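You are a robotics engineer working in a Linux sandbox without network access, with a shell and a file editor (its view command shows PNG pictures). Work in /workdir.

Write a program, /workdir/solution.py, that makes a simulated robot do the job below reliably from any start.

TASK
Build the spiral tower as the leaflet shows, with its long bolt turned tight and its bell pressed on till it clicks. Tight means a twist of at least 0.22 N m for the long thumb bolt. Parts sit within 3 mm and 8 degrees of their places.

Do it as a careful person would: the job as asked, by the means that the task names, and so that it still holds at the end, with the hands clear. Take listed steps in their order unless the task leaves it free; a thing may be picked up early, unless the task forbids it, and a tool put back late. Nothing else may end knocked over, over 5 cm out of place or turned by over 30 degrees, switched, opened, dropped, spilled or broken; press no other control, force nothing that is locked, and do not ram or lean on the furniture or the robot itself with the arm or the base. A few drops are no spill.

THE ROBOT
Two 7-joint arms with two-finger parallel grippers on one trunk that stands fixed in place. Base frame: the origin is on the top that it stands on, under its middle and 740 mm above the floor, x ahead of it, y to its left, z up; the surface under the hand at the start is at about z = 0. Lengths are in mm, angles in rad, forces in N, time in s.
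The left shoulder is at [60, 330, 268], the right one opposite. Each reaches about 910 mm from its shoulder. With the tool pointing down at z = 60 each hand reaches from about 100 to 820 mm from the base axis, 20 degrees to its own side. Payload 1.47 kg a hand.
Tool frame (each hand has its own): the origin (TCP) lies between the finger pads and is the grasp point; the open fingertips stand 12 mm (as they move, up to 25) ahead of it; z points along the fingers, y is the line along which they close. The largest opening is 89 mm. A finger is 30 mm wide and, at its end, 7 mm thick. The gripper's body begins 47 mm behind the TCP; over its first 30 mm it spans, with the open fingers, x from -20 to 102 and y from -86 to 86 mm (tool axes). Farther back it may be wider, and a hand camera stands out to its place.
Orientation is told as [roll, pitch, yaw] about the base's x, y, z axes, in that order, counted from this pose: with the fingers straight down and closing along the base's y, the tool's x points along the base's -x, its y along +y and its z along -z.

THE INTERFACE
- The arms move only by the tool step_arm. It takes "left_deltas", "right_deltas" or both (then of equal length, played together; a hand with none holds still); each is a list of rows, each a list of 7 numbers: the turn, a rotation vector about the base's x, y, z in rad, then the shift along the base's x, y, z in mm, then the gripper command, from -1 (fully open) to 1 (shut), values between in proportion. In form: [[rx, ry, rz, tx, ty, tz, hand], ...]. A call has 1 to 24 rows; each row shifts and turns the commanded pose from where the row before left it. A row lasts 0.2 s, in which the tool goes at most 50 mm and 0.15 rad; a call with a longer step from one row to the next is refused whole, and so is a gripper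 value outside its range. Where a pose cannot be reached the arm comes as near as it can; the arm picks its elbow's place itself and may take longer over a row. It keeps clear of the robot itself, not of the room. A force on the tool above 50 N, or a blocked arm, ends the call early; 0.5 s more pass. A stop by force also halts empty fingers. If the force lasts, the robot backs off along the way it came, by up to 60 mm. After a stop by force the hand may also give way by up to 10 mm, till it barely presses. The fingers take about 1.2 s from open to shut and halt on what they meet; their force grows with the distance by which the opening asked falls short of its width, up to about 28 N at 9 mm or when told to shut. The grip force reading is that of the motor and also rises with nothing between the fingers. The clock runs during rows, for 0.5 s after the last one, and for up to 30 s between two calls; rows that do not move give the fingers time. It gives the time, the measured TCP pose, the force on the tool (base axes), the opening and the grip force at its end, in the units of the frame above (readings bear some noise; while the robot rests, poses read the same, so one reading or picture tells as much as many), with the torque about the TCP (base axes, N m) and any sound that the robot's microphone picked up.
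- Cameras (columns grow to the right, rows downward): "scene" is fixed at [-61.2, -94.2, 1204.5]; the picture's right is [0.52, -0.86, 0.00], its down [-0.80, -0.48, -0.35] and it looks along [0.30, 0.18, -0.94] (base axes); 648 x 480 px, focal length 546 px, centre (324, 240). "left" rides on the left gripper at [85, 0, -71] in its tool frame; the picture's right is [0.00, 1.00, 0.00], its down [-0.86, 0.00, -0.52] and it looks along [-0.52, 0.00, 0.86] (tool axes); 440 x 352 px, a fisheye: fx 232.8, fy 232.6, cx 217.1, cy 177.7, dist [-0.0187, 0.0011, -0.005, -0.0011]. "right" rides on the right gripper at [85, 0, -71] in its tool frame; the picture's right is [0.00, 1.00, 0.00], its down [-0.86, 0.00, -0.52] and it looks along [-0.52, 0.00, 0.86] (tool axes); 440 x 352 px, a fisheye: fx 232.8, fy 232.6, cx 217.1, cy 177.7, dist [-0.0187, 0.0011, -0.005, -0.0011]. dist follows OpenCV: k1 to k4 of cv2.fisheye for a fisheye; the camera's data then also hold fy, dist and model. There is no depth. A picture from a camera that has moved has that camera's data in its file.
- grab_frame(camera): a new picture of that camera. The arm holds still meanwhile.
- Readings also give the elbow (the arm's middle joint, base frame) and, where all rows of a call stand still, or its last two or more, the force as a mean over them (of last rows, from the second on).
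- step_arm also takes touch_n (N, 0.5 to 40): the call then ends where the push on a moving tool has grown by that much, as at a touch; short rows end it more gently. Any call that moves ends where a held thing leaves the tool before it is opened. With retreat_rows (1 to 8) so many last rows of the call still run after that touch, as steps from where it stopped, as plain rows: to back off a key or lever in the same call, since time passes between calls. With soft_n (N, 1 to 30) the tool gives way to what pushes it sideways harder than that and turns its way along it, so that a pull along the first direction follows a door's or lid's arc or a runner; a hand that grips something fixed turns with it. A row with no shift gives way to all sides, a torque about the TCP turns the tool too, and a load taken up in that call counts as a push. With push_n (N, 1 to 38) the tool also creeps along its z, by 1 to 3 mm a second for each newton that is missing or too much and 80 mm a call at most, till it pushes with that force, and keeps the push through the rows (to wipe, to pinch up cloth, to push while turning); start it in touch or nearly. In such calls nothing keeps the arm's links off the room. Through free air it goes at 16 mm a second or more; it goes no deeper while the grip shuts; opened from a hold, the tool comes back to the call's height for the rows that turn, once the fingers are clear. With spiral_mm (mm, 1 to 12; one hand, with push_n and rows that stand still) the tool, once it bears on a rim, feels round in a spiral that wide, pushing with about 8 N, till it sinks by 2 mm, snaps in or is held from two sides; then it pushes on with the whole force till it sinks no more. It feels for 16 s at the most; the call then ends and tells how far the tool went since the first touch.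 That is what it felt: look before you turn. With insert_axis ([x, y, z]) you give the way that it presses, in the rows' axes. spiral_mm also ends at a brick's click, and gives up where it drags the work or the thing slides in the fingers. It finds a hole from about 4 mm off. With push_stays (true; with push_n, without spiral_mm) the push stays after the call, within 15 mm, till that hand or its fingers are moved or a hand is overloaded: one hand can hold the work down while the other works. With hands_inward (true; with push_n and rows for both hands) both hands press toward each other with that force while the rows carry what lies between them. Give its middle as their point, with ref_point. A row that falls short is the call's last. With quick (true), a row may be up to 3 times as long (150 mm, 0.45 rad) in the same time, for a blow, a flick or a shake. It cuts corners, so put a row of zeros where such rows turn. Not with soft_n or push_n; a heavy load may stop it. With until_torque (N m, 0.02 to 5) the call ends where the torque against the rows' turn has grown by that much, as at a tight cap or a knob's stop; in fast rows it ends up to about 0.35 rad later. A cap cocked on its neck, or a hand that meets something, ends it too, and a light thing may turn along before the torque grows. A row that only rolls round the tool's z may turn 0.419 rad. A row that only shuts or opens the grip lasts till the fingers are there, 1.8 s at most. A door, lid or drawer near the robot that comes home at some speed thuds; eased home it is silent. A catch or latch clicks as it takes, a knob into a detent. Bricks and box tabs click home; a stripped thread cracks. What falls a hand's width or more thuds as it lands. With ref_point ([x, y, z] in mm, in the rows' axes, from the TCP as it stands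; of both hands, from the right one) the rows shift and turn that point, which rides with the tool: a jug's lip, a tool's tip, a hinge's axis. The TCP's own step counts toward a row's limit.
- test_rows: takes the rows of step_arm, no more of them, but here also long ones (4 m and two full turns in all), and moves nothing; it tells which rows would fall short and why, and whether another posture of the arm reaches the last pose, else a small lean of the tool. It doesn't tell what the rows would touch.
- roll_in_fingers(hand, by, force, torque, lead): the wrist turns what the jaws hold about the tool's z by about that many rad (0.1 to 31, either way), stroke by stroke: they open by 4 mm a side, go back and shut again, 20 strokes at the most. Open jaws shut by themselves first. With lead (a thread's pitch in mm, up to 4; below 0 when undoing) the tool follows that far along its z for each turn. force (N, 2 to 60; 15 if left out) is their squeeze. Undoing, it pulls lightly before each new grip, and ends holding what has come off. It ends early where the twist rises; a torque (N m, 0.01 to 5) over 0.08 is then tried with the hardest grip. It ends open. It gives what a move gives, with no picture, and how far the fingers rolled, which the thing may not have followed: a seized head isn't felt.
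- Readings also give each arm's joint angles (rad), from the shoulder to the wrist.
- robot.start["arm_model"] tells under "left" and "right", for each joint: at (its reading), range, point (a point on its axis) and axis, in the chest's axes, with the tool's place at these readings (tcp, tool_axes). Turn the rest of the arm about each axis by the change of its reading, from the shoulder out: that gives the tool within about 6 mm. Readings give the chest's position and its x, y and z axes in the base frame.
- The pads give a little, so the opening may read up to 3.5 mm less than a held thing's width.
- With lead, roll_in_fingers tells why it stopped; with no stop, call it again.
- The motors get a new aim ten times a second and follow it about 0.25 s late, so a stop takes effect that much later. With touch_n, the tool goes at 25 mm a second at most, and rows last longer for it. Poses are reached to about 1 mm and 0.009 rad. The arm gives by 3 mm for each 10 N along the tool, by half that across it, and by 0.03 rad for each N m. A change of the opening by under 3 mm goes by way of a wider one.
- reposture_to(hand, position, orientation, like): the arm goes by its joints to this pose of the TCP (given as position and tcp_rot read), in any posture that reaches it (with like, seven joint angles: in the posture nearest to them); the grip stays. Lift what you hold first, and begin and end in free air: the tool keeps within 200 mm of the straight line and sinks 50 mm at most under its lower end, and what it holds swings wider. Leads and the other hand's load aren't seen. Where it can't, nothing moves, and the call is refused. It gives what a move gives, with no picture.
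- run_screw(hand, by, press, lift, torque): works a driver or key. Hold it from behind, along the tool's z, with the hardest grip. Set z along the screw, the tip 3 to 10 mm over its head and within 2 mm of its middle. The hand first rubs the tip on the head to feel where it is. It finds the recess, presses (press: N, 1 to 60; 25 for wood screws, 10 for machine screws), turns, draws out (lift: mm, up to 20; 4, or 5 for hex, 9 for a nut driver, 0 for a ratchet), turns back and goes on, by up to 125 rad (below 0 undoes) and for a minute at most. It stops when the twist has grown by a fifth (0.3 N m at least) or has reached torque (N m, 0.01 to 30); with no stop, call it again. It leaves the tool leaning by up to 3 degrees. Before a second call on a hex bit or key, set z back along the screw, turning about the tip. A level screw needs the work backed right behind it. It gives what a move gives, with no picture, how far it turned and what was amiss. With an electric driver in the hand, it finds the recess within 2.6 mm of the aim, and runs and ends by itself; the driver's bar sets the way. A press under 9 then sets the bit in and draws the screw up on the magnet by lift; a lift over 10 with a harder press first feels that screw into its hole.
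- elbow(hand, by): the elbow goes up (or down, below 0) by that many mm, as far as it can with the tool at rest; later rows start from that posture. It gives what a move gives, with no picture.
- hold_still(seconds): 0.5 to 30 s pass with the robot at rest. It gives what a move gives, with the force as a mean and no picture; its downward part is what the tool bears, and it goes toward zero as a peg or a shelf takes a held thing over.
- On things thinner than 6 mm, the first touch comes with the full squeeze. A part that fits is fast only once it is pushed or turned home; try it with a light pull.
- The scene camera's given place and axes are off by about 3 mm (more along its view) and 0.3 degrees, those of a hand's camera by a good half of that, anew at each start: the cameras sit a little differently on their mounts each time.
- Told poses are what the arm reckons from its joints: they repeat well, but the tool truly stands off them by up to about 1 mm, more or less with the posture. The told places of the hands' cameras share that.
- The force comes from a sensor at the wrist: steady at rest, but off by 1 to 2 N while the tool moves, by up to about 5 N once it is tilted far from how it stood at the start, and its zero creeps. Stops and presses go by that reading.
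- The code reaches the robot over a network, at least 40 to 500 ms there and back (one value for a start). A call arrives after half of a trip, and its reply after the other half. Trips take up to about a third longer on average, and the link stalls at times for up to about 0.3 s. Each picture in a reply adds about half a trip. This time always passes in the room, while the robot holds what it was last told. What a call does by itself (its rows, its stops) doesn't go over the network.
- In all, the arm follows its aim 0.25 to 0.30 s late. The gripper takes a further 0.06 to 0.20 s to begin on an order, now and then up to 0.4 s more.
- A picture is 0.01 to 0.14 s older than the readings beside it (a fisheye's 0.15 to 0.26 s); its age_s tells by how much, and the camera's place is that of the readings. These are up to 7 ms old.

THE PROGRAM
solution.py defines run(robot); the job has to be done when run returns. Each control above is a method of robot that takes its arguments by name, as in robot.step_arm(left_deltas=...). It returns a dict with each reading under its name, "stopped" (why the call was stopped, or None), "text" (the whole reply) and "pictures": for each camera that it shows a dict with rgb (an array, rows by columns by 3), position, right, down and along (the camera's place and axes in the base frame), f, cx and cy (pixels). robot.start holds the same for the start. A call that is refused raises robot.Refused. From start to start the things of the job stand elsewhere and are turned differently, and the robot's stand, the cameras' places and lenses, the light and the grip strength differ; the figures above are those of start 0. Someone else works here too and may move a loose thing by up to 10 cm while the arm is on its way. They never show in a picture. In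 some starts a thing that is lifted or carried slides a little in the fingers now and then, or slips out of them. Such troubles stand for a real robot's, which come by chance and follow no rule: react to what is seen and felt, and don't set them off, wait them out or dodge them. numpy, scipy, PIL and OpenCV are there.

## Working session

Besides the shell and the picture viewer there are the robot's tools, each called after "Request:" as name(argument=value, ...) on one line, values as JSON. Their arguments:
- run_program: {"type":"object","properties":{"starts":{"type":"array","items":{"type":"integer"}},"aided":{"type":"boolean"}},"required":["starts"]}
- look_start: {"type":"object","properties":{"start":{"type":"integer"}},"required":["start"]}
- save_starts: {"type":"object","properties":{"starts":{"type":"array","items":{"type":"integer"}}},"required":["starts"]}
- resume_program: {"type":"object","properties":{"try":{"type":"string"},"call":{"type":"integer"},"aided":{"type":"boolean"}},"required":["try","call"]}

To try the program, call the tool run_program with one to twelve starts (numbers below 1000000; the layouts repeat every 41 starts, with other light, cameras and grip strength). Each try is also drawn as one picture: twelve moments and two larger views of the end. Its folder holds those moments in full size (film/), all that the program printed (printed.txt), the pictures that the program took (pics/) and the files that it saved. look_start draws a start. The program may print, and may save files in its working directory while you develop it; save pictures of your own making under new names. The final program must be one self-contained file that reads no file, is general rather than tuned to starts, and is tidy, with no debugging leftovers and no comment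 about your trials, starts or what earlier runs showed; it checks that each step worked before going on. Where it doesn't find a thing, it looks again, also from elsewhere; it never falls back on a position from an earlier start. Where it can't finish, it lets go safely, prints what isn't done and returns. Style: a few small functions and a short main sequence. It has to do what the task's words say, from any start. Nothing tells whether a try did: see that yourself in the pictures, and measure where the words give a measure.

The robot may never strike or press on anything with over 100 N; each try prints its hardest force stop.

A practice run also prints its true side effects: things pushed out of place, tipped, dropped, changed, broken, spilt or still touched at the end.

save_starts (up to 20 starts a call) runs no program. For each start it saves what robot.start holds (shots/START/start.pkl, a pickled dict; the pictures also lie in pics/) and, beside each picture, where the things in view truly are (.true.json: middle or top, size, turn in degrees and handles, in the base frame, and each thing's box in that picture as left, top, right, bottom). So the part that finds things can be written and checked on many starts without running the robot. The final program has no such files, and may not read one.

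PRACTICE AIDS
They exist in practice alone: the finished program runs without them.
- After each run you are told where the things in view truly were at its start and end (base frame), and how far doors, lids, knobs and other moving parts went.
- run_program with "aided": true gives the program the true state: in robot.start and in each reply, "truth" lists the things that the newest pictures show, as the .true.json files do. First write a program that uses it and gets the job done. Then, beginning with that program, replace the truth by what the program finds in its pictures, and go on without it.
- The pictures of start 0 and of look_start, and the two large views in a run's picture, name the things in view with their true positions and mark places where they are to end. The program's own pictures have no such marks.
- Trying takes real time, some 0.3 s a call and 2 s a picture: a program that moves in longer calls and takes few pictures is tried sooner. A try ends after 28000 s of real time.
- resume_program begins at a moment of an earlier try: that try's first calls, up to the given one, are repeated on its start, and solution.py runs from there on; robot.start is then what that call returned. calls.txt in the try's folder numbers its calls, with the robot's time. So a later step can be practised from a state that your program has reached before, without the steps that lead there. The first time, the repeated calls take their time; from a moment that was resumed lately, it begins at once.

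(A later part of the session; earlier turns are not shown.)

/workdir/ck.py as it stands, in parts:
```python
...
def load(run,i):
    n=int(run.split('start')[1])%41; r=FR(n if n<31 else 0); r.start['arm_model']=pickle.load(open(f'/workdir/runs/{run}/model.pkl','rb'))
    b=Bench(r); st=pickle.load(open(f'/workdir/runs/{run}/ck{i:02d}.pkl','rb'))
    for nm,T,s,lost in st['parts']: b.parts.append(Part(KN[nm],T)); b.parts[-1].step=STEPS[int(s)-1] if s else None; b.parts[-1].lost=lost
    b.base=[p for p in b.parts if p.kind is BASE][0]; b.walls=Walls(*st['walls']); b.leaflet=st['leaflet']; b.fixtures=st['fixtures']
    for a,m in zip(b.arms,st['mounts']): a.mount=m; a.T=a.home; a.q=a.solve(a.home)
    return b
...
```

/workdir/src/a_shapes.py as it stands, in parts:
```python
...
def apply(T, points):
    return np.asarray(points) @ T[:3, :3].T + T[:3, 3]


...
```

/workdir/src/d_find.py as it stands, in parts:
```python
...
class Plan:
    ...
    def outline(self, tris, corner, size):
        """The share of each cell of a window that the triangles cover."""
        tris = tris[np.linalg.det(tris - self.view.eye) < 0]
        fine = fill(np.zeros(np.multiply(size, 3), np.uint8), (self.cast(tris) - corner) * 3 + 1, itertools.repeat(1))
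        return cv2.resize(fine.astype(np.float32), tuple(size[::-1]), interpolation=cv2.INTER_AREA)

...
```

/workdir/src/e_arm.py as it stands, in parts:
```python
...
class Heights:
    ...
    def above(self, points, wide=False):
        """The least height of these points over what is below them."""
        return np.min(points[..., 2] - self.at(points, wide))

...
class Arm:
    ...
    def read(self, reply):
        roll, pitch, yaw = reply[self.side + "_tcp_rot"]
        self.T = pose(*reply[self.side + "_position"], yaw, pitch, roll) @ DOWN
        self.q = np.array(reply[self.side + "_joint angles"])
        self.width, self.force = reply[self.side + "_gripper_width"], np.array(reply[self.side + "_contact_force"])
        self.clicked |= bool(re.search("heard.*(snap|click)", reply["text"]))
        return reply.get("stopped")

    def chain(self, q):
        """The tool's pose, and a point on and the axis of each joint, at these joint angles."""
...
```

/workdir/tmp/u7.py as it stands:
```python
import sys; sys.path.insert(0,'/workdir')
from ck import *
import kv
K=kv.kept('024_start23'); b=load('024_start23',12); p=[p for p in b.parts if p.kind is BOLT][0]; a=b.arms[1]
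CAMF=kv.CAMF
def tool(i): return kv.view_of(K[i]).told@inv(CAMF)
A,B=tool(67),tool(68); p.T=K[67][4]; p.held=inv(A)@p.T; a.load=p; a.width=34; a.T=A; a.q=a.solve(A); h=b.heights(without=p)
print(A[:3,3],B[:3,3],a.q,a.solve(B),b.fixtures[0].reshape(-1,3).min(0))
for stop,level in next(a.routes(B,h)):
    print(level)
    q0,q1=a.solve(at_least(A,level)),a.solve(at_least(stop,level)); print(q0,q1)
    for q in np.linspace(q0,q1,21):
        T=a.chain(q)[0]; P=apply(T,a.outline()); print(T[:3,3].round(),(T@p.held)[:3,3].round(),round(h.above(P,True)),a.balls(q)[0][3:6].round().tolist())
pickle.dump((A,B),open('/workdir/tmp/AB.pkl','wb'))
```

Request:
run_program(starts=[23], aided=true)

```text
start 23: the program ran to its end; ended at 21 s after 7 calls; force stops 0; side effects: none; picture: runs/025_start23/film.png
truly, at the start (base frame, mm): spiral tower base middle [364.0, 27.0, 14.0], turned 179.0 degrees; foot drum middle [318.0, -103.0, 15.0], turned -91.0 degrees; catch cup middle [270.0, -395.0, 12.0], turned -90.0 degrees; run-out chute middle [591.0, -316.0, 17.0], turned -67.0 degrees; spiral ramp middle [169.0, 34.0, 11.0], turned 75.0 degrees; spiral ramp middle [171.0, 175.0, 11.0], turned 22.0 degrees; spiral ramp middle [365.0, -237.0, 15.0], turned 3.0 degrees; spiral ramp middle [458.0, 195.0, 15.0], turned 172.0 degrees; spiral ramp middle [577.0, 364.0, 11.0], turned 168.0 degrees; spiral ramp middle [252.0, 361.0, 15.0], turned 3.0 degrees; spiral ramp middle [357.0, 226.0, 15.0], turned 0.0 degrees; funnel bracket middle [361.0, -353.0, 15.0], turned -60.0 degrees; brass collar middle [257.0, -277.0, 8.0], turned 69.0 degrees; ball funnel middle [403.0, -121.0, 16.0], turned -34.0 degrees; bell post middle [440.0, -212.0, 26.0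], turned 38.0 degrees; long thumb bolt middle [372.0, -533.0, 9.0], turned -122.0 degrees
truly, at the end (base frame, mm): spiral tower base middle [364.0, 27.0, 14.0], turned 179.0 degrees; foot drum middle [318.0, -103.0, 15.0], turned -91.0 degrees; catch cup middle [270.0, -395.0, 12.0], turned -90.0 degrees; run-out chute middle [591.0, -316.0, 17.0], turned -67.0 degrees; spiral ramp middle [169.0, 34.0, 11.0], turned 75.0 degrees; spiral ramp middle [171.0, 175.0, 11.0], turned 22.0 degrees; spiral ramp middle [365.0, -237.0, 15.0], turned 3.0 degrees; spiral ramp middle [458.0, 195.0, 15.0], turned 172.0 degrees; spiral ramp middle [577.0, 364.0, 11.0], turned 168.0 degrees; spiral ramp middle [252.0, 361.0, 15.0], turned 3.0 degrees; spiral ramp middle [357.0, 226.0, 15.0], turned 0.0 degrees; funnel bracket middle [361.0, -353.0, 15.0], turned -60.0 degrees; brass collar middle [257.0, -277.0, 8.0], turned 69.0 degrees; ball funnel middle [403.0, -121.0, 16.0], turned -34.0 degrees; bell post middle [440.0, -212.0, 26.0], turned 38.0 degrees; long thumb bolt middle [372.0, -533.0, 9.0], turned -122.0 degrees
```

```bash
cd /workdir; cat runs/025_start23/log.txt; cat runs/025_start23/calls.txt; cat > tmp/u9.py <<'E'
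exec(open('/workdir/tmp/u7.py').read().split('for stop,level')[0])
qs=pickle.load(open('/workdir/runs/025_start23/qs.pkl','rb'))
for q in np.linspace(qs[2],qs[3],21)[10:]:
    T=a.chain(q)[0]; P=apply(T,a.outline()); print(T[:3,3].round(),(T@p.held)[:3,3].round(),round(h.above(P,True)))
print(pickle.load(open('/workdir/runs/025_start23/model.pkl','rb'))['right']['range'])
E
OMP_NUM_THREADS=1 python tmp/u9.py
```

```text
0 0/22 4.8
0 0/22 [-0.08  0.26  0.01  2.    0.3   1.51 -2.76]
0 0/22 [-0.08  0.38  0.02  2.05  0.32  1.36 -2.81]
0 0/22 [-0.1   0.17  0.03  1.91  0.3   1.69 -2.71]
0 0/22 [ 1.07  0.54  0.02  1.07 -0.57  2.1  -0.87]
1 3.8 s reposture_to
2 11.2 s reposture_to
3 12.8 s step_arm
4 15.0 s step_arm
5 16.4 s hold_still
6 19.6 s reposture_to
7 21.2 s hold_still
[ 425.36 -280.89   33.52] [401.43  25.75 346.08] [-0.05  0.47  0.    2.06  0.33  1.26 -2.84] [ 1.08  0.54  0.    1.07 -0.57  2.1  -0.87] [ 524.   -186.     -2.48]
[ 449. -153.  261.] [ 327. -121.  160.] 134
[ 450. -137.  268.] [ 334. -112.  157.] 131
[ 449. -121.  275.] [ 342. -102.  155.] 121
[ 448. -103.  283.] [350. -91. 154.] 119
[445. -86. 291.] [358. -79. 154.] 118
[441. -67. 299.] [367. -66. 155.] 133
[436. -49. 308.] [375. -52. 158.] 50
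[430. -30. 317.] [383. -37. 162.] 42
[422. -12. 327.] [391. -21. 167.] 28
[412.   7. 336.] [398.  -5. 175.] 15
[402.  25. 346.] [404.  13. 184.] 24Traceback (most recent call last):
  File "/workdir/tmp/u9.py", line 5, in <module>
    print(pickle.load(open('/workdir/runs/025_start23/model.pkl','rb'))['right']['range'])
                      ~~~~^^^^^^^^^^^^^^^^^^^^^^^^^^^^^^^^^^^^^^^^^^^^
FileNotFoundError: [Errno 2] No such file or directory: '/workdir/runs/025_start23/model.pkl'
```

```bash
cd /workdir; ls; wc -l src/*.py; cat build.sh; cat src/e_arm.py
```

```text
base_lib.py
build.sh
ck.py
dev.py
dims.py
exam.py
explore.py
fall.py
fitd.py
harness.py
inject.py
kin.py
kk.py
kv.py
lg
lint.py
pics
py
runs
seg
seg2
shots
sim.py
solution.py
src
start0
sub.py
tmp
tr
truth.pkl
vlib.py
why.py
  124 src/a_shapes.py
  170 src/b_parts.py
  198 src/c_vision.py
  246 src/d_find.py
  326 src/e_arm.py
  176 src/f_plan.py
  210 src/g_job.py
  287 src/h_work.py
 1737 total
#!/bin/bash
# build.sh dev [LAST] [RESUME ck] [extra.py]  |  build.sh final
cd /workdir
if [ "$1" = final ]; then cat src/*.py | grep -v '# DEV$' > solution.py
else cat src/*.py harness.py $4 > solution.py; echo "LAST=${2:-99}; RESUME='${3:+/workdir/$3}'; VERBOSE=${V:-0}" >> solution.py; fi
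python lint.py


# ---------------------------------------------------------------- the hand and the room round it

DOWN = np.diag([-1.0, 1.0, -1.0, 1.0])
CAMERA = np.array([85.0, 0.0, -71.0])
FULLY_OPEN, PLAY = 89.0, 9.0
BODY = [(-38, 38, -62, 62, -250, -76), (-22, 38, -62, 62, -76, -45), (40, 104, -25, 25, -110, -48),
        (-78, -40, -25, 25, -180, -120)]


class Trouble(Exception):
    """A step did not go as it should."""


class NoWay(Trouble):
    """The hand cannot get to a pose."""


def fingertip(opening):
    """How far the fingers reach ahead of the TCP; they swing forward as they close."""
    return np.sqrt(55 ** 2 - (35.5 - (FULLY_OPEN - opening) / 2) ** 2) - 30


def finger_boxes(opening, tip):
    """Pads, ribs and knuckles as (x0, x1, y0, y1, z0, z1) in the tool frame."""
    y = opening / 2
    one = [(-15, 15, y, y + 7, tip - 40, tip), (-7, 7, y + 7, y + 14, tip - 45, tip - 9),
           (-19, 19, y, y + 42, -80, tip - 42)]
    return [b for x0, x1, y0, y1, z0, z1 in one for b in ((x0, x1, y0, y1, z0, z1), (x0, x1, -y1, -y0, z0, z1))]


def hand_tris(T, opening):
    return apply(T, np.concatenate([box(*b) for b in finger_boxes(opening, fingertip(opening)) + BODY[:2]]))


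@functools.lru_cache(None)
def hand_points(width, play):
    """Points that fill the fingers and the rest of a hand that is about to close on this width."""
    def filled(boxes, spacing):
        return np.array([p for b in boxes for p in itertools.product(
            *[np.linspace(lo, hi, int((hi - lo) / spacing) + 2) for lo, hi in np.reshape(b, (3, 2))])])
    boxes = finger_boxes(width + play, fingertip(width))
    return filled(boxes[:4], 4.5), filled(boxes[4:] + BODY, 18)


class Heights:
    """The height of whatever stands on each square millimetre of the table."""

    def __init__(self, solids, walls):
        tris = np.concatenate(solids)
        tris = tris[np.cross(tris[:, 1] - tris[:, 0], tris[:, 2] - tris[:, 0])[:, 2] > 1e-3]
        tris = tris[np.argsort(tris[..., 2].max(1))]
        exact = fill(np.zeros(MAP_SIZE, np.float32), tris[..., :2] - MAP_CORNER, tris[..., 2].max(1).tolist())
        front, right = (np.array([walls.front, walls.right]) - MAP_CORNER).astype(int)
        exact[front:] = exact[:, :right] = 2000
        self.solids, self.walls = solids, walls
        self.near, self.wide = cv2.dilate(exact, square(3)), cv2.dilate(exact, square(21))

    def at(self, points, wide=False):
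        cells = np.clip(np.round(points[..., :2] - MAP_CORNER), 0, MAP_SIZE - 1).astype(int)
        return (self.wide if wide else self.near)[cells[..., 0], cells[..., 1]]

    def floor(self, point):
        """The level on which a loose part lies here: that of the table, of a tray or of the base."""
        around = point[:2] + 12 * np.array(list(itertools.product((-1, 0, 1), repeat=2)))
        height = np.median(self.at(around))
        return 0.0 if height < 2 else TRAY_FLOOR if height < BOARD_TOP - 1 else BOARD_TOP

    def met(self, eye, point):
        """The height at which the line of sight to a point first comes close to something."""
        ray = np.linspace(eye, point, 100)
        return np.max(ray[:, 2] * (ray[:, 2] <= self.at(ray, wide=True)))

    def above(self, points, wide=False):
        """The least height of these points over what is below them."""
        return np.min(points[..., 2] - self.at(points, wide))

    def buried(self, points):
        """The share of these points that lie inside or under something."""
        return np.mean(points[:, 2] < self.at(points) - 2)

    def passes(self, points):
        """Whether these points are high enough to travel, also over a loose part that was moved unseen."""
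        return self.above(points, wide=True) > 14 and points[:, 2].min() > 45

    def under_hand(self, T, width):
        """The room left under a hand that stands at T, a little more open than the width."""
        fingers, body = hand_points(round(width), PLAY)
        return min(self.above(apply(T, fingers)), self.above(apply(T, body), wide=True) - 4)


class Walls(NamedTuple):
    right: float
    left: float
    front: float

    def enclose(self, point):
        return self.right < point[1] < self.left and 0 < point[0] < self.front


# ---------------------------------------------------------------- the arms

JOINT_RANGES = np.array([(-2.6, 2.6), (-1.2, 1.8), (-1, 1), (0.65, 3.06), (-1.3, 1.3), (0.2, 2.7), (-2.85, 2.85)])


class Arm:
    def __init__(self, robot, side):
        self.robot, self.side, self.mount = robot, side, np.eye(4)
        self.model = {key: np.array(value, float) for key, value in robot.start["arm_model"][side].items()}
        self.chest = pose(*robot.start["chest position"])
        self.shoulder = apply(self.chest, self.model["point"][0])
        self.outward = np.sign(self.shoulder[1])
        self.home = pose(*self.shoulder[:2], 550) @ pose(260, yaw=PI) @ DOWN
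        self.command, self.load, self.clicked = -1.0, None, False
        self.neighbour, self.solved, self.barred = None, {}, []
        self.read(robot.start)

    def read(self, reply):
        roll, pitch, yaw = reply[self.side + "_tcp_rot"]
        self.T = pose(*reply[self.side + "_position"], yaw, pitch, roll) @ DOWN
        self.q = np.array(reply[self.side + "_joint angles"])
        self.width, self.force = reply[self.side + "_gripper_width"], np.array(reply[self.side + "_contact_force"])
        self.clicked |= bool(re.search("heard.*(snap|click)", reply["text"]))
        return reply.get("stopped")

    def chain(self, q):
        """The tool's pose, and a point on and the axis of each joint, at these joint angles."""
        m, R, t, points, axes = self.model, np.eye(3), self.chest[:3, 3], [], []
        for turn, point, axis in zip(Rotation.from_rotvec(m["axis"] * (q - m["at"])[:, None]).as_matrix(),
                                     m["point"], m["axis"]):
            points.append(R @ point + t)
            axes.append(R @ axis)
            R, t = R @ turn, points[-1] - R @ turn @ point
        T = np.eye(4)
        T[:3, :3], T[:3, 3] = R @ m["tool_axes"].T, R @ m["tcp"] + t
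        return T, np.array(points), np.array(axes)

    def bend(self, T):
        """Joint angles, elbow straight up, that put the TCP and the tool's z as in T; the roll is left open."""
        wrist = T[:3, 3] - 247 * T[:3, 2] - self.shoulder
        q = np.array([np.arctan2(wrist[1], wrist[0]) * self.model["axis"][0, 2], 0, 0, 2, 0, 1.2, 0])
        for _ in range(25):
            now, points, axes = self.chain(q)
            miss = np.r_[(T[:3, 3] - now[:3, 3]) / 300, T[:3, 2] - now[:3, 2]]
            if norm(miss) < 2e-3:
                return q
            J = np.c_[np.cross(axes, now[:3, 3] - points) / 300, np.cross(axes, now[:3, 2])].T * (1, 1, 0, 1, 1, 1, 0)
            step = np.linalg.solve(J.T @ J + 1e-3 * np.eye(7), J.T @ miss)
            q = q + step * min(1, 0.5 / abs(step).max())
        return None

    def posture(self, T):
        """Joint angles for a tool pose, whatever the joints' ranges; None if it is too far."""
        key = tuple(np.round(np.r_[T[:3, 3], 200 * T[:3, 2]]))
        if key not in self.solved:
            q = self.bend(T) if norm(T[:3, 3] - 247 * T[:3, 2] - self.shoulder) < 730 else None
            self.solved[key] = None if q is None else (q, *self.chain(q))
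        if self.solved[key] is None:
            return None
        q, now, _, axes = self.solved[key]
        return np.r_[q[:6], np.arctan2(np.cross(now[:3, 0], T[:3, 0]) @ axes[6], now[:3, 0] @ T[:3, 0])]

    def solve(self, T):
        """Joint angles for a tool pose that is well within reach, else None."""
        q = self.posture(T)
        return q if q is not None and np.all((JOINT_RANGES[:, 0] < q) & (q < JOINT_RANGES[:, 1])) else None

    def balls(self, q):
        """Centres and radii of balls that enclose the arm, from the shoulder to the camera."""
        T, at, _ = self.chain(q)
        centres = [at[0], (at[0] + at[2]) / 2, at[3], (at[3] + at[4]) / 2, at[4], at[6], *apply(T, [(0, 0, -70), CAMERA])]
        return np.array(centres), np.array([75, 75, 88, 75, 62, 55, 70, 35])

    def gap(self, q):
        """The room between this arm and the rest of the robot: the mast, and the other arm at its home."""
        (centres, radii), (others, their_radii) = self.balls(q), self.neighbour
        return min(np.min(norm(centres[:, None] - others) - radii[:, None] - their_radii),
                   np.min(norm(centres[:, :2]) - radii) - 20)

    def clear(self, q, heights, give=0):
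        """Whether elbow, forearm and wrist are clear of the room, and the whole arm of the robot, but for some give."""
        centres, radii = self.balls(q)
        rim = np.array([-UP] + [(np.cos(a), np.sin(a), -0.6) for a in np.arange(12) * PI / 6])
        points = centres[2:6, None] + (radii[2:6, None, None] - give) * rim
        return heights.above(points, wide=True) > 0 and self.gap(q) > -give

    def reaches(self, T, heights, rise=0):
        """Whether the arm can hold the tool at T and at a rise above it."""
        poses = [raised(T, z) for z in {0, rise}]
        return (all(self.solve(P) is not None and self.clear(self.solve(P), heights) for P in poses)
                and not any(near(P, bar, 25, 0.22) for P in poses for bar in self.barred))

    def outline(self):
        """Points of the hand and of what it holds, in the tool frame."""
        points = hand_points(round(self.width), 0)
        return np.concatenate([points[0][::3], points[1]] + (
            [apply(self.load.held, self.load.kind.shape.points[::3])] if self.load else []))

    def rows(self, rows, **options):
        """Runs rows of (shift, turn); tells why they were stopped, if they were."""
        rows = [[*map(float, row[3:]), *map(float, row[:3]), self.command] for row in rows]
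        for first in range(0, len(rows), 24):
            stopped = self.read(self.robot.step_arm(**{self.side + "_deltas": rows[first:first + 24]}, **options))
            if stopped:
                return stopped
        return None

    def line(self, T, step=20.0, **options):
        """Moves the tool straight to T."""
        twist = twist_between(self.T, T)
        count = int(max(norm(twist[:3]) / step, norm(twist[3:]) / 0.08)) + 1
        return self.rows([twist / count] * count, **options)

    def move(self, T, step=25.0, **options):
        """Moves the tool straight to T through what should be free air."""
        stopped = self.line(T, step, **options)
        if not stopped and norm(self.T[:3, 3] - T[:3, 3]) > 4:
            stopped = self.line(T, step, **options)
        if stopped:
            raise Trouble(stopped)
        if norm(self.T[:3, 3] - T[:3, 3]) > 6:
            self.barred.append(T)
            raise NoWay("the hand fell short")

    def reposture(self, T):
        """Goes to T by the joints, so that the elbow stays as planned; tells whether the robot agreed."""
        try:
            stopped = self.read(self.robot.reposture_to(
                hand=self.side, position=T[:3, 3].tolist(), like=self.solve(T).tolist(),
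                orientation=Rotation.from_matrix((T @ DOWN)[:3, :3]).as_euler("xyz").tolist()))
        except self.robot.Refused:
            return False
        if stopped:
            raise Trouble(stopped)
        return True

    def back_off(self, way):
        """Draws the hand away; where the robot shuns that line, by the joints or, gently, a little homeward."""
        T = pose(*way) @ self.T
        try:
            self.move(T)
        except NoWay:
            if self.solve(T) is None or not self.reposture(T):
                homeward = (self.home - T)[:2, 3]
                self.move(pose(*homeward * 60 / max(60, norm(homeward))) @ T, touch_n=6)

    def settle(self, T, point=(0, 0, 0)):
        """Moves to T and corrects until a point that rides with the tool is closely there."""
        for _ in range(4):
            self.move(T, 12)
            if norm((apply(T, point) - apply(self.T, point)) * (1, 1, 0.3)) < 0.35:
                break

    def grip(self, opening):
        command = float(np.clip(1 - 2 * opening / FULLY_OPEN, -1, 1))
        if command != self.command:
            self.command = command
            self.wait()

    def wait(self, rows=1):
        self.rows([np.zeros(6)] * rows)

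    def draw_clear(self, screens, heights):
        """Slides the hand and its load into the open where they are close to a wall or under the leaflet."""
        start, points = self.T, apply(self.T, self.outline())
        if screens.above(points, wide=True) > -3:
            return
        for rise, distance, bearing in itertools.product((6, 30), (15, 30, 45, 60), np.arange(12) * PI / 6):
            shift = distance * np.array([np.cos(bearing), np.sin(bearing), 0])
            path, end = [points + rise * UP + part * shift for part in np.linspace(0, 1, 12)], pose(*shift + rise * UP) @ start
            if screens.above(path[-1], wide=True) > 0 and self.solve(end) is not None and all(
                    heights.buried(later) <= screens.buried(later) <= screens.buried(path[0]) for later in path[1:]):
                note("draw clear", shift, rise)  # DEV
                self.move(raised(start, rise), 5)
                self.move(end, 5)
                return

    def level(self, start, goal, heights, give):
        """The lowest level at which the joints can swing from above one pose to above another, or None."""
        outline = self.outline()
        for level in np.arange(min(start[2, 3], goal[2, 3]), max(start[2, 3], goal[2, 3], 330) + 60, 15):
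            first, last = (self.solve(at_least(T, level)) for T in (start, goal))
            if start is self.T:
                here, there = self.posture(start), self.posture(at_least(start, level))
                first = self.q if here is None or there is None else self.q + wrap(there - here)
            if first is not None and last is not None and all(
                    heights.passes(apply(self.chain(q)[0], outline)) and self.clear(q, heights, give * (norm(q - first) < 0.4))
                    for q in np.linspace(first, last, int(abs(last - first).max() / 0.05) + 2)):
                return level
        return None

    def swing(self, goal, level):
        """Up, across by the joints and down; tells whether the robot agreed."""
        if level > self.T[2, 3] + 2:
            self.back_off((level - self.T[2, 3]) * UP)
        if not self.reposture(at_least(goal, level)):
            return False
        if level > goal[2, 3] + 2:
            self.move(goal)
        return True

    def routes(self, goal, heights):
        """Clear ways to a pose as (stop, level) pairs: direct or by a place near the shoulder; tight starts come last."""
        detours = [[pose(*self.shoulder[:2], z, bearing) @ pose(reach, yaw=PI) @ DOWN]
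                   for z, reach, bearing in itertools.product((200, 320), (380, 290), (0, 0.5, -0.5, 1, -1))]
        for give, stops in itertools.product((0, 25, 55), [[]] + detours):
            levels = []
            for start, stop in zip([self.T] + stops, stops + [goal]):
                levels.append(None if None in levels else self.level(start, stop, heights, give))
            if None not in levels:
                yield zip(stops + [goal], levels)

    def go(self, goal, heights):
        """Travels to a pose; one that cannot be reached is barred from later plans."""
        routes = itertools.islice(self.routes(goal, heights), 2)
        if not any(all(self.swing(stop, level) for stop, level in route) for route in routes):
            self.barred.append(goal)
            note("NoWay", self.side, self.T[:3, 3], goal[:3, 3], goal[:3, 2], self.q, self.solve(goal), bool(self.load))  # DEV
            raise NoWay("there is no clear way")

    def look(self, others=()):
        """A picture taken at rest; the hand and the other given triangles are known to block it."""
        self.wait()
        picture = self.robot.grab_frame(camera=self.side)["pictures"][self.side]
        return View(picture, self, [hand_tris(self.T, self.width), ROBOT, *others])
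```

```bash
cd /workdir; cat src/h_work.py
```

```text
# ---------------------------------------------------------------- handling parts

def fetch(bench, part, place):
    """Takes the part into a grip in which it can be seated, laying it down elsewhere first if need be."""
    seen = False
    for _ in range(14):
        if part.lost:
            bench.refind(part, bench.base.T @ place)
        move = next_move(part, bench.base.T @ place, bench.arms, bench.heights(), bench.heights(without=part))
        if move is None:
            part.lost = True
            raise Trouble("no grip suits the " + part.kind.name)
        note("plan", move.arm.side, move.cost, move.seats, move.width, move.hold[:3, 3], move.hold[:3, 2], move.goal[:3, 3], move.goal[2, 2])  # DEV
        above = raised(part.T @ move.hold, LOOK_HEIGHT)
        if not seen or not near(move.arm.T, above, 15, 0.25):
            seen = approach(bench, move, above, part)
            continue
        pick(bench, move, part)
        if move.seats:
            return move
        lay(bench, move.arm, move.goal)
        part.tried, seen = part.tried[:-1], False
    raise Trouble("could not get hold of the " + part.kind.name)


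def approach(bench, move, above, part):
    """Brings the hand above a part, open just enough for it; tells whether it got there and saw the part."""
    arm, opening = move.arm, move.width + PLAY
    if opening < arm.width:
        arm.grip(opening)
    try:
        bench.go(arm, above)
    except NoWay:
        return False
    arm.grip(opening)
    part.lost = bench.locate(arm, part, 7) < 0.36
    return not part.lost


def pick(bench, move, part):
    """Closes the hand on a part and measures how it lies in the fingers."""
    arm, T, before = move.arm, part.T @ move.hold, part.T
    part.tried.append(move)
    arm.grip(move.width + PLAY)
    arm.move(raised(T, 50))
    stopped = arm.line(raised(T, 14), touch_n=8)
    if not stopped:
        arm.settle(raised(T, 14))
        stopped = arm.line(T, 2, touch_n=8)
    note("down", stopped and stopped[:50], twist_between(T, arm.T), arm.force)  # DEV
    if arm.T[2, 3] > T[2, 3] + 3.5:
        part.lost = True
        raise Trouble("the fingers met something at the " + part.kind.name)
    arm.grip(0)
    note("gripped", arm.width)  # DEV
    score = bench.locate(arm, part, 3)
    if abs(arm.width - move.width) > min(5, 0.6 * move.width) or score < 0.25:
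        part.lost = True
        raise Trouble("the fingers missed the " + part.kind.name)
    if part.T[:3, 0] @ before[:3, 0] < 0:
        raise Trouble("the " + part.kind.name + " lies the other way round")
    arm.load, part.origin = part, part.T
    part.held, part.width, part.clarity = inv(arm.T) @ part.T, arm.width, score


def sight_load(bench, arm):
    """Takes a picture and corrects how the part lies in the fingers; gives the view, and whether it has slid."""
    part, shape, view = arm.load, arm.load.kind.shape, bench.look(arm)
    if abs(arm.width - part.width) > min(5, 0.6 * part.width):
        raise Trouble("the " + part.kind.name + " has slipped")
    expected = arm.T @ part.held
    doubt = [3, 3, 0.7, 0.02, 0.02, 0.1] if part.kind is BOLT else [0.4, 0.4, 2, 0.02, 0.02, 0.03]
    part.T = refine([view], shape, expected, doubt, (6, 5, 4, 3, 2, 2, 2))
    note("in hand", arm.width, match(view, shape, part.T), twist_between(expected, part.T), keep=(view, part.kind.name, part.T))  # DEV
    if match(view, shape, part.T) < 0.8 * part.clarity:
        pads = arm.T @ pose(z=fingertip(arm.width) - 5, roll=PI / 2)
        slid = refine([view], shape, shuffle(view, shape, expected, 10, 0.65, pads), doubt)
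        note("slid", match(view, shape, slid), twist_between(part.held, inv(arm.T) @ slid), keep=(view, part.kind.name, slid))  # DEV
        if match(view, shape, slid) > match(view, shape, part.T) + 0.08:
            part.T = slid
    part.held = inv(arm.T) @ part.T
    return view, not near(expected, part.T, 15 if part.kind is BOLT else 4, 0.12)


def release(arm, way=35 * UP):
    """Takes the push off the held part, lets it go and draws the hand away."""
    part, arm.load = arm.load, None
    part.T = arm.T @ part.held
    if arm.force[2] > 4:
        arm.rows([[0, 0, 0.33 * arm.force[2], 0, 0, 0]])
    arm.grip(arm.width + PLAY + 2)
    arm.back_off(way)


def lay(bench, arm, place):
    """Sets the held part down gently; one that may not have come to rest in that pose counts as lost."""
    part = arm.load
    bench.go(arm, raised(place, HOVER + 30) @ inv(part.held))
    if sight_load(bench, arm)[1]:
        raise Trouble("the " + part.kind.name + " has slid in the fingers")
    goal = place @ inv(part.held)
    stopped = arm.line(raised(goal, 8), touch_n=5) or arm.line(raised(goal, -1), 1.5, touch_n=3)
    note("lay", stopped and stopped[:50], twist_between(goal, arm.T))  # DEV
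    part.lost = arm.T[2, 3] > goal[2, 3] + 6 or not lies_as_usual(part.kind, place)
    release(arm, -RETREAT * arm.T[:3, 2])
    part.T = place


def put_back(bench, arm):
    """Lays the held part on a free place; failing that, straight below the hand."""
    part = arm.load
    with contextlib.suppress(NoWay):
        if abs(arm.width - part.width) < 5:
            move = tipping(part, [Move(0, arm, inv(part.held), arm.width)], bench.heights(without=part), PI)
            return lay(bench, arm, move.goal if move else part.origin)
    arm.line(raised(arm.T, 15 - arm.T[2, 3]), touch_n=5)
    part.lost = True
    return release(arm)


# ---------------------------------------------------------------- building

def aim(bench, arm, receiver, place):
    """The seat's pose, from a view that shows the held part, the base and the part that receives it."""
    view, slid = sight_load(bench, arm)
    if slid or match(view, arm.load.kind.shape, arm.load.T) < 0.2:
        raise Trouble("the " + arm.load.kind.name + " has slid in the fingers")
    bench.track_base(view)
    view = bench.toward(receiver, view)
    T = refine([view], receiver.kind.shape, receiver.T, [1, 1, 0.05, 1e-3, 1e-3, 0.015], (3, 3, 2, 2, 2))
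    note("aim", match(view, receiver.kind.shape, T), len(view.edges(receiver.kind.shape, T)), twist_between(receiver.T, T)[[0, 1, 5]] * [1, 1, 57], keep=(view, receiver.kind.name, T))  # DEV
    seat = T @ inv(receiver.T) @ bench.base.T @ place
    return seat @ pose(yaw=heading(inv(T) @ receiver.T) / 2)   # half way back to true, so that play does not add up


def insert(arm, seat):
    """Lowers the held part onto its seat, feeling round for it if it meets a rim; tells whether it is down."""
    part, kind = arm.load, arm.load.kind
    goal, arm.clicked = seat @ inv(part.held), False

    def is_down():
        return arm.clicked if kind is BELL else -4 < (arm.T - goal)[2, 3] <= 2

    arm.settle(raised(goal, kind.socket + 3), part.held[:3, 3])
    arm.line(raised(goal, -kind.push / 2), 1.5, touch_n=kind.push)
    note("insert", twist_between(seat, arm.T @ part.held), arm.force)  # DEV
    if not is_down() and arm.width > part.width - 5:
        arm.rows([np.zeros(6)] * 2, push_n=kind.push + 3, spiral_mm=3, insert_axis=[0, 0, -1])
        note("spiral", twist_between(seat, arm.T @ part.held))  # DEV
    return is_down()


def thread(arm, seat):
    """Lowers the bolt through the tower, dabbing round where its tip meets a rim; tells whether it is down."""
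    held, height = arm.load.held, BOLT_LENGTH
    for aside in [(0, 0)] + [(2.2 * np.cos(a), 2.2 * np.sin(a)) for a in np.radians([0, 120, 240, 60, 180, 300])]:
        goal = pose(*aside) @ seat @ inv(held)
        arm.settle(raised(goal, height + 3), held[:3, 3])
        if not arm.line(raised(goal, height - 14), 1.5, touch_n=BOLT.push):
            arm.line(goal, 3, touch_n=BOLT.push)
        height = (arm.T - goal)[2, 3]
        note("thread", twist_between(seat, arm.T @ held), arm.force)  # DEV
        if height < 12:
            return True
        arm.move(raised(arm.T, 3))
    return False


def shows_seated(bench, view, part, place, slack):
    """Whether a view shows the part on its seat, no higher than the slack allows."""
    bench.track_base(view)
    view, seat, shape = bench.toward(part, view), bench.base.T @ place, part.kind.shape
    turns = np.arange(6) * PI / 18 if part.kind is BOLT else [0]
    fits = [refine([view], shape, raised(seat, height) @ pose(yaw=turn), [0.7, 0.7, 2, 0.02, 0.02, 0.04])
            for height in (0, 5, 10) for turn in turns]
    T = max(fits, key=lambda T: match(view, shape, T) - 0.004 * (T - seat)[2, 3])
    note("after", np.array([match(view, shape, T) for T in fits[:3]]), match(view, shape, T), twist_between(seat, T), keep=(view, part.kind.name, T))  # DEV
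    return match(view, shape, T) > 0.3 and (T - seat)[2, 3] < slack and norm((T - seat)[:2, 3]) < 3


def is_seated(bench, arm, part, place, slack=3):
    """Looks whether the part is on its seat: from where the hand is and, in doubt, from other sides."""
    if shows_seated(bench, bench.look(arm), part, place, slack):
        return True
    verdicts = [shows_seated(bench, view, part, place, slack) for view in bench.surround(part.middle)]
    return 2 * sum(verdicts) > len(verdicts)


def fit(bench, step):
    """Fetches a part for a step of the leaflet and seats it."""
    kind = step.kind
    receiver = max((p for p in [bench.base, *bench.built()] if p.kind is step.onto), key=lambda p: p.T[2, 3])
    part = min((p for p in bench.parts if p.kind is kind and not p.step),
               key=lambda p: (not (p.lost or p.tried), norm(p.middle - bench.base.middle)))
    move = fetch(bench, part, step.place)
    move = seating(kind, [move._replace(hold=inv(part.held))], bench.base.T @ step.place, bench.heights(without=part)) or move
    arm, place = move.arm, inv(bench.base.T) @ move.goal
    for _ in range(3):
        bench.go(arm, raised(bench.base.T @ place, kind.socket + HOVER) @ inv(part.held))
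        seat = aim(bench, arm, receiver, place)
        if thread(arm, seat) if kind is BOLT else insert(arm, seat):
            break
        arm.move(raised(seat, kind.socket + HOVER) @ inv(part.held))
    else:
        raise Trouble("the " + kind.name + " does not go in")
    release(arm)
    part.lost = not is_seated(bench, arm, part, place, 14 if kind is BOLT else 3)
    if part.lost:
        raise Trouble("the " + kind.name + " does not sit on its seat")
    part.T, part.step = bench.base.T @ place, step


def tighten(bench):
    """Takes the bolt's knob from above and turns it down until the twist is well over what the task asks."""
    bolt = next(part for part in bench.built() if part.kind is BOLT)
    heights, knob = bench.heights(), pose(z=150 + fingertip(33))
    grips = [(arm, bolt.T @ knob @ pose(yaw=i * PI / 6) @ DOWN) for arm in bench.arms for i in range(12)]
    grips = [(arm, T) for arm, T in grips if arm.reaches(T, heights, 45)]
    if not grips:
        raise Trouble("the bolt's knob is out of reach")
    arm, T = min(grips, key=lambda grip: strain(*grip, 33) + abs(grip[0].solve(grip[1])[6]))
    on_bolt = inv(bolt.T) @ T
    bench.go(arm, raised(T, 45))
    arm.grip(50)
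    bench.track_base(bench.look(arm))
    arm.move(bolt.T @ on_bolt, touch_n=8)
    stopped = first(arm.read(bench.robot.roll_in_fingers(hand=arm.side, by=25, force=15, torque=0.32, lead=1.0))
                    for _ in range(4))
    note("roll", stopped, arm.T[:3, 3])  # DEV
    arm.grip(50)
    arm.back_off(45 * UP)
    if "torque asked" not in str(stopped) or not is_seated(bench, arm, bolt, bolt.step.place, 4):
        raise Trouble("the bolt is not down and tight")


def recover(bench):
    """Notes a part that has dropped, puts back one that is still held, and frees the fingers."""
    for arm in bench.arms:
        if arm.load:
            arm.wait(6)
        if arm.load and arm.width < 2:
            arm.load.lost, arm.load = True, None
        if arm.load:
            put_back(bench, arm)
        elif arm.command > 0.99:
            arm.grip(arm.width + PLAY)
    if bench.base and bench.base.lost:
        bench.refind_base()


def attempt(bench, action, *arguments):
    """Does a step, recovering and trying again where it goes wrong."""
    for arm in bench.arms:
        arm.barred = []
    for tries_left in range(9, -1, -1):
        try:
            recover(bench)
            return action(bench, *arguments)
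        except Trouble as trouble:
            note("TROUBLE", trouble)  # DEV
            if not tries_left:
                raise


def withdraw(bench):
    """Lets go of what is still held and takes the hands out of the way."""
    with contextlib.suppress(Trouble):
        attempt(bench, lambda _: None)
    for arm in bench.arms:
        with contextlib.suppress(Trouble):
            arm.go(arm.home, bench.heights())


def run(robot):
    bench = Bench(robot)
    try:
        attempt(bench, Bench.survey)
        for step in STEPS:
            attempt(bench, fit, step)
            if step.kind is BOLT:
                attempt(bench, tighten)
    except Trouble as trouble:
        missing = [step.kind.name for step in STEPS if not any(part.step is step for part in bench.parts)]
        print(f"Not done, because {trouble}. Still to be fitted: {', '.join(missing)}.")
    withdraw(bench)
```

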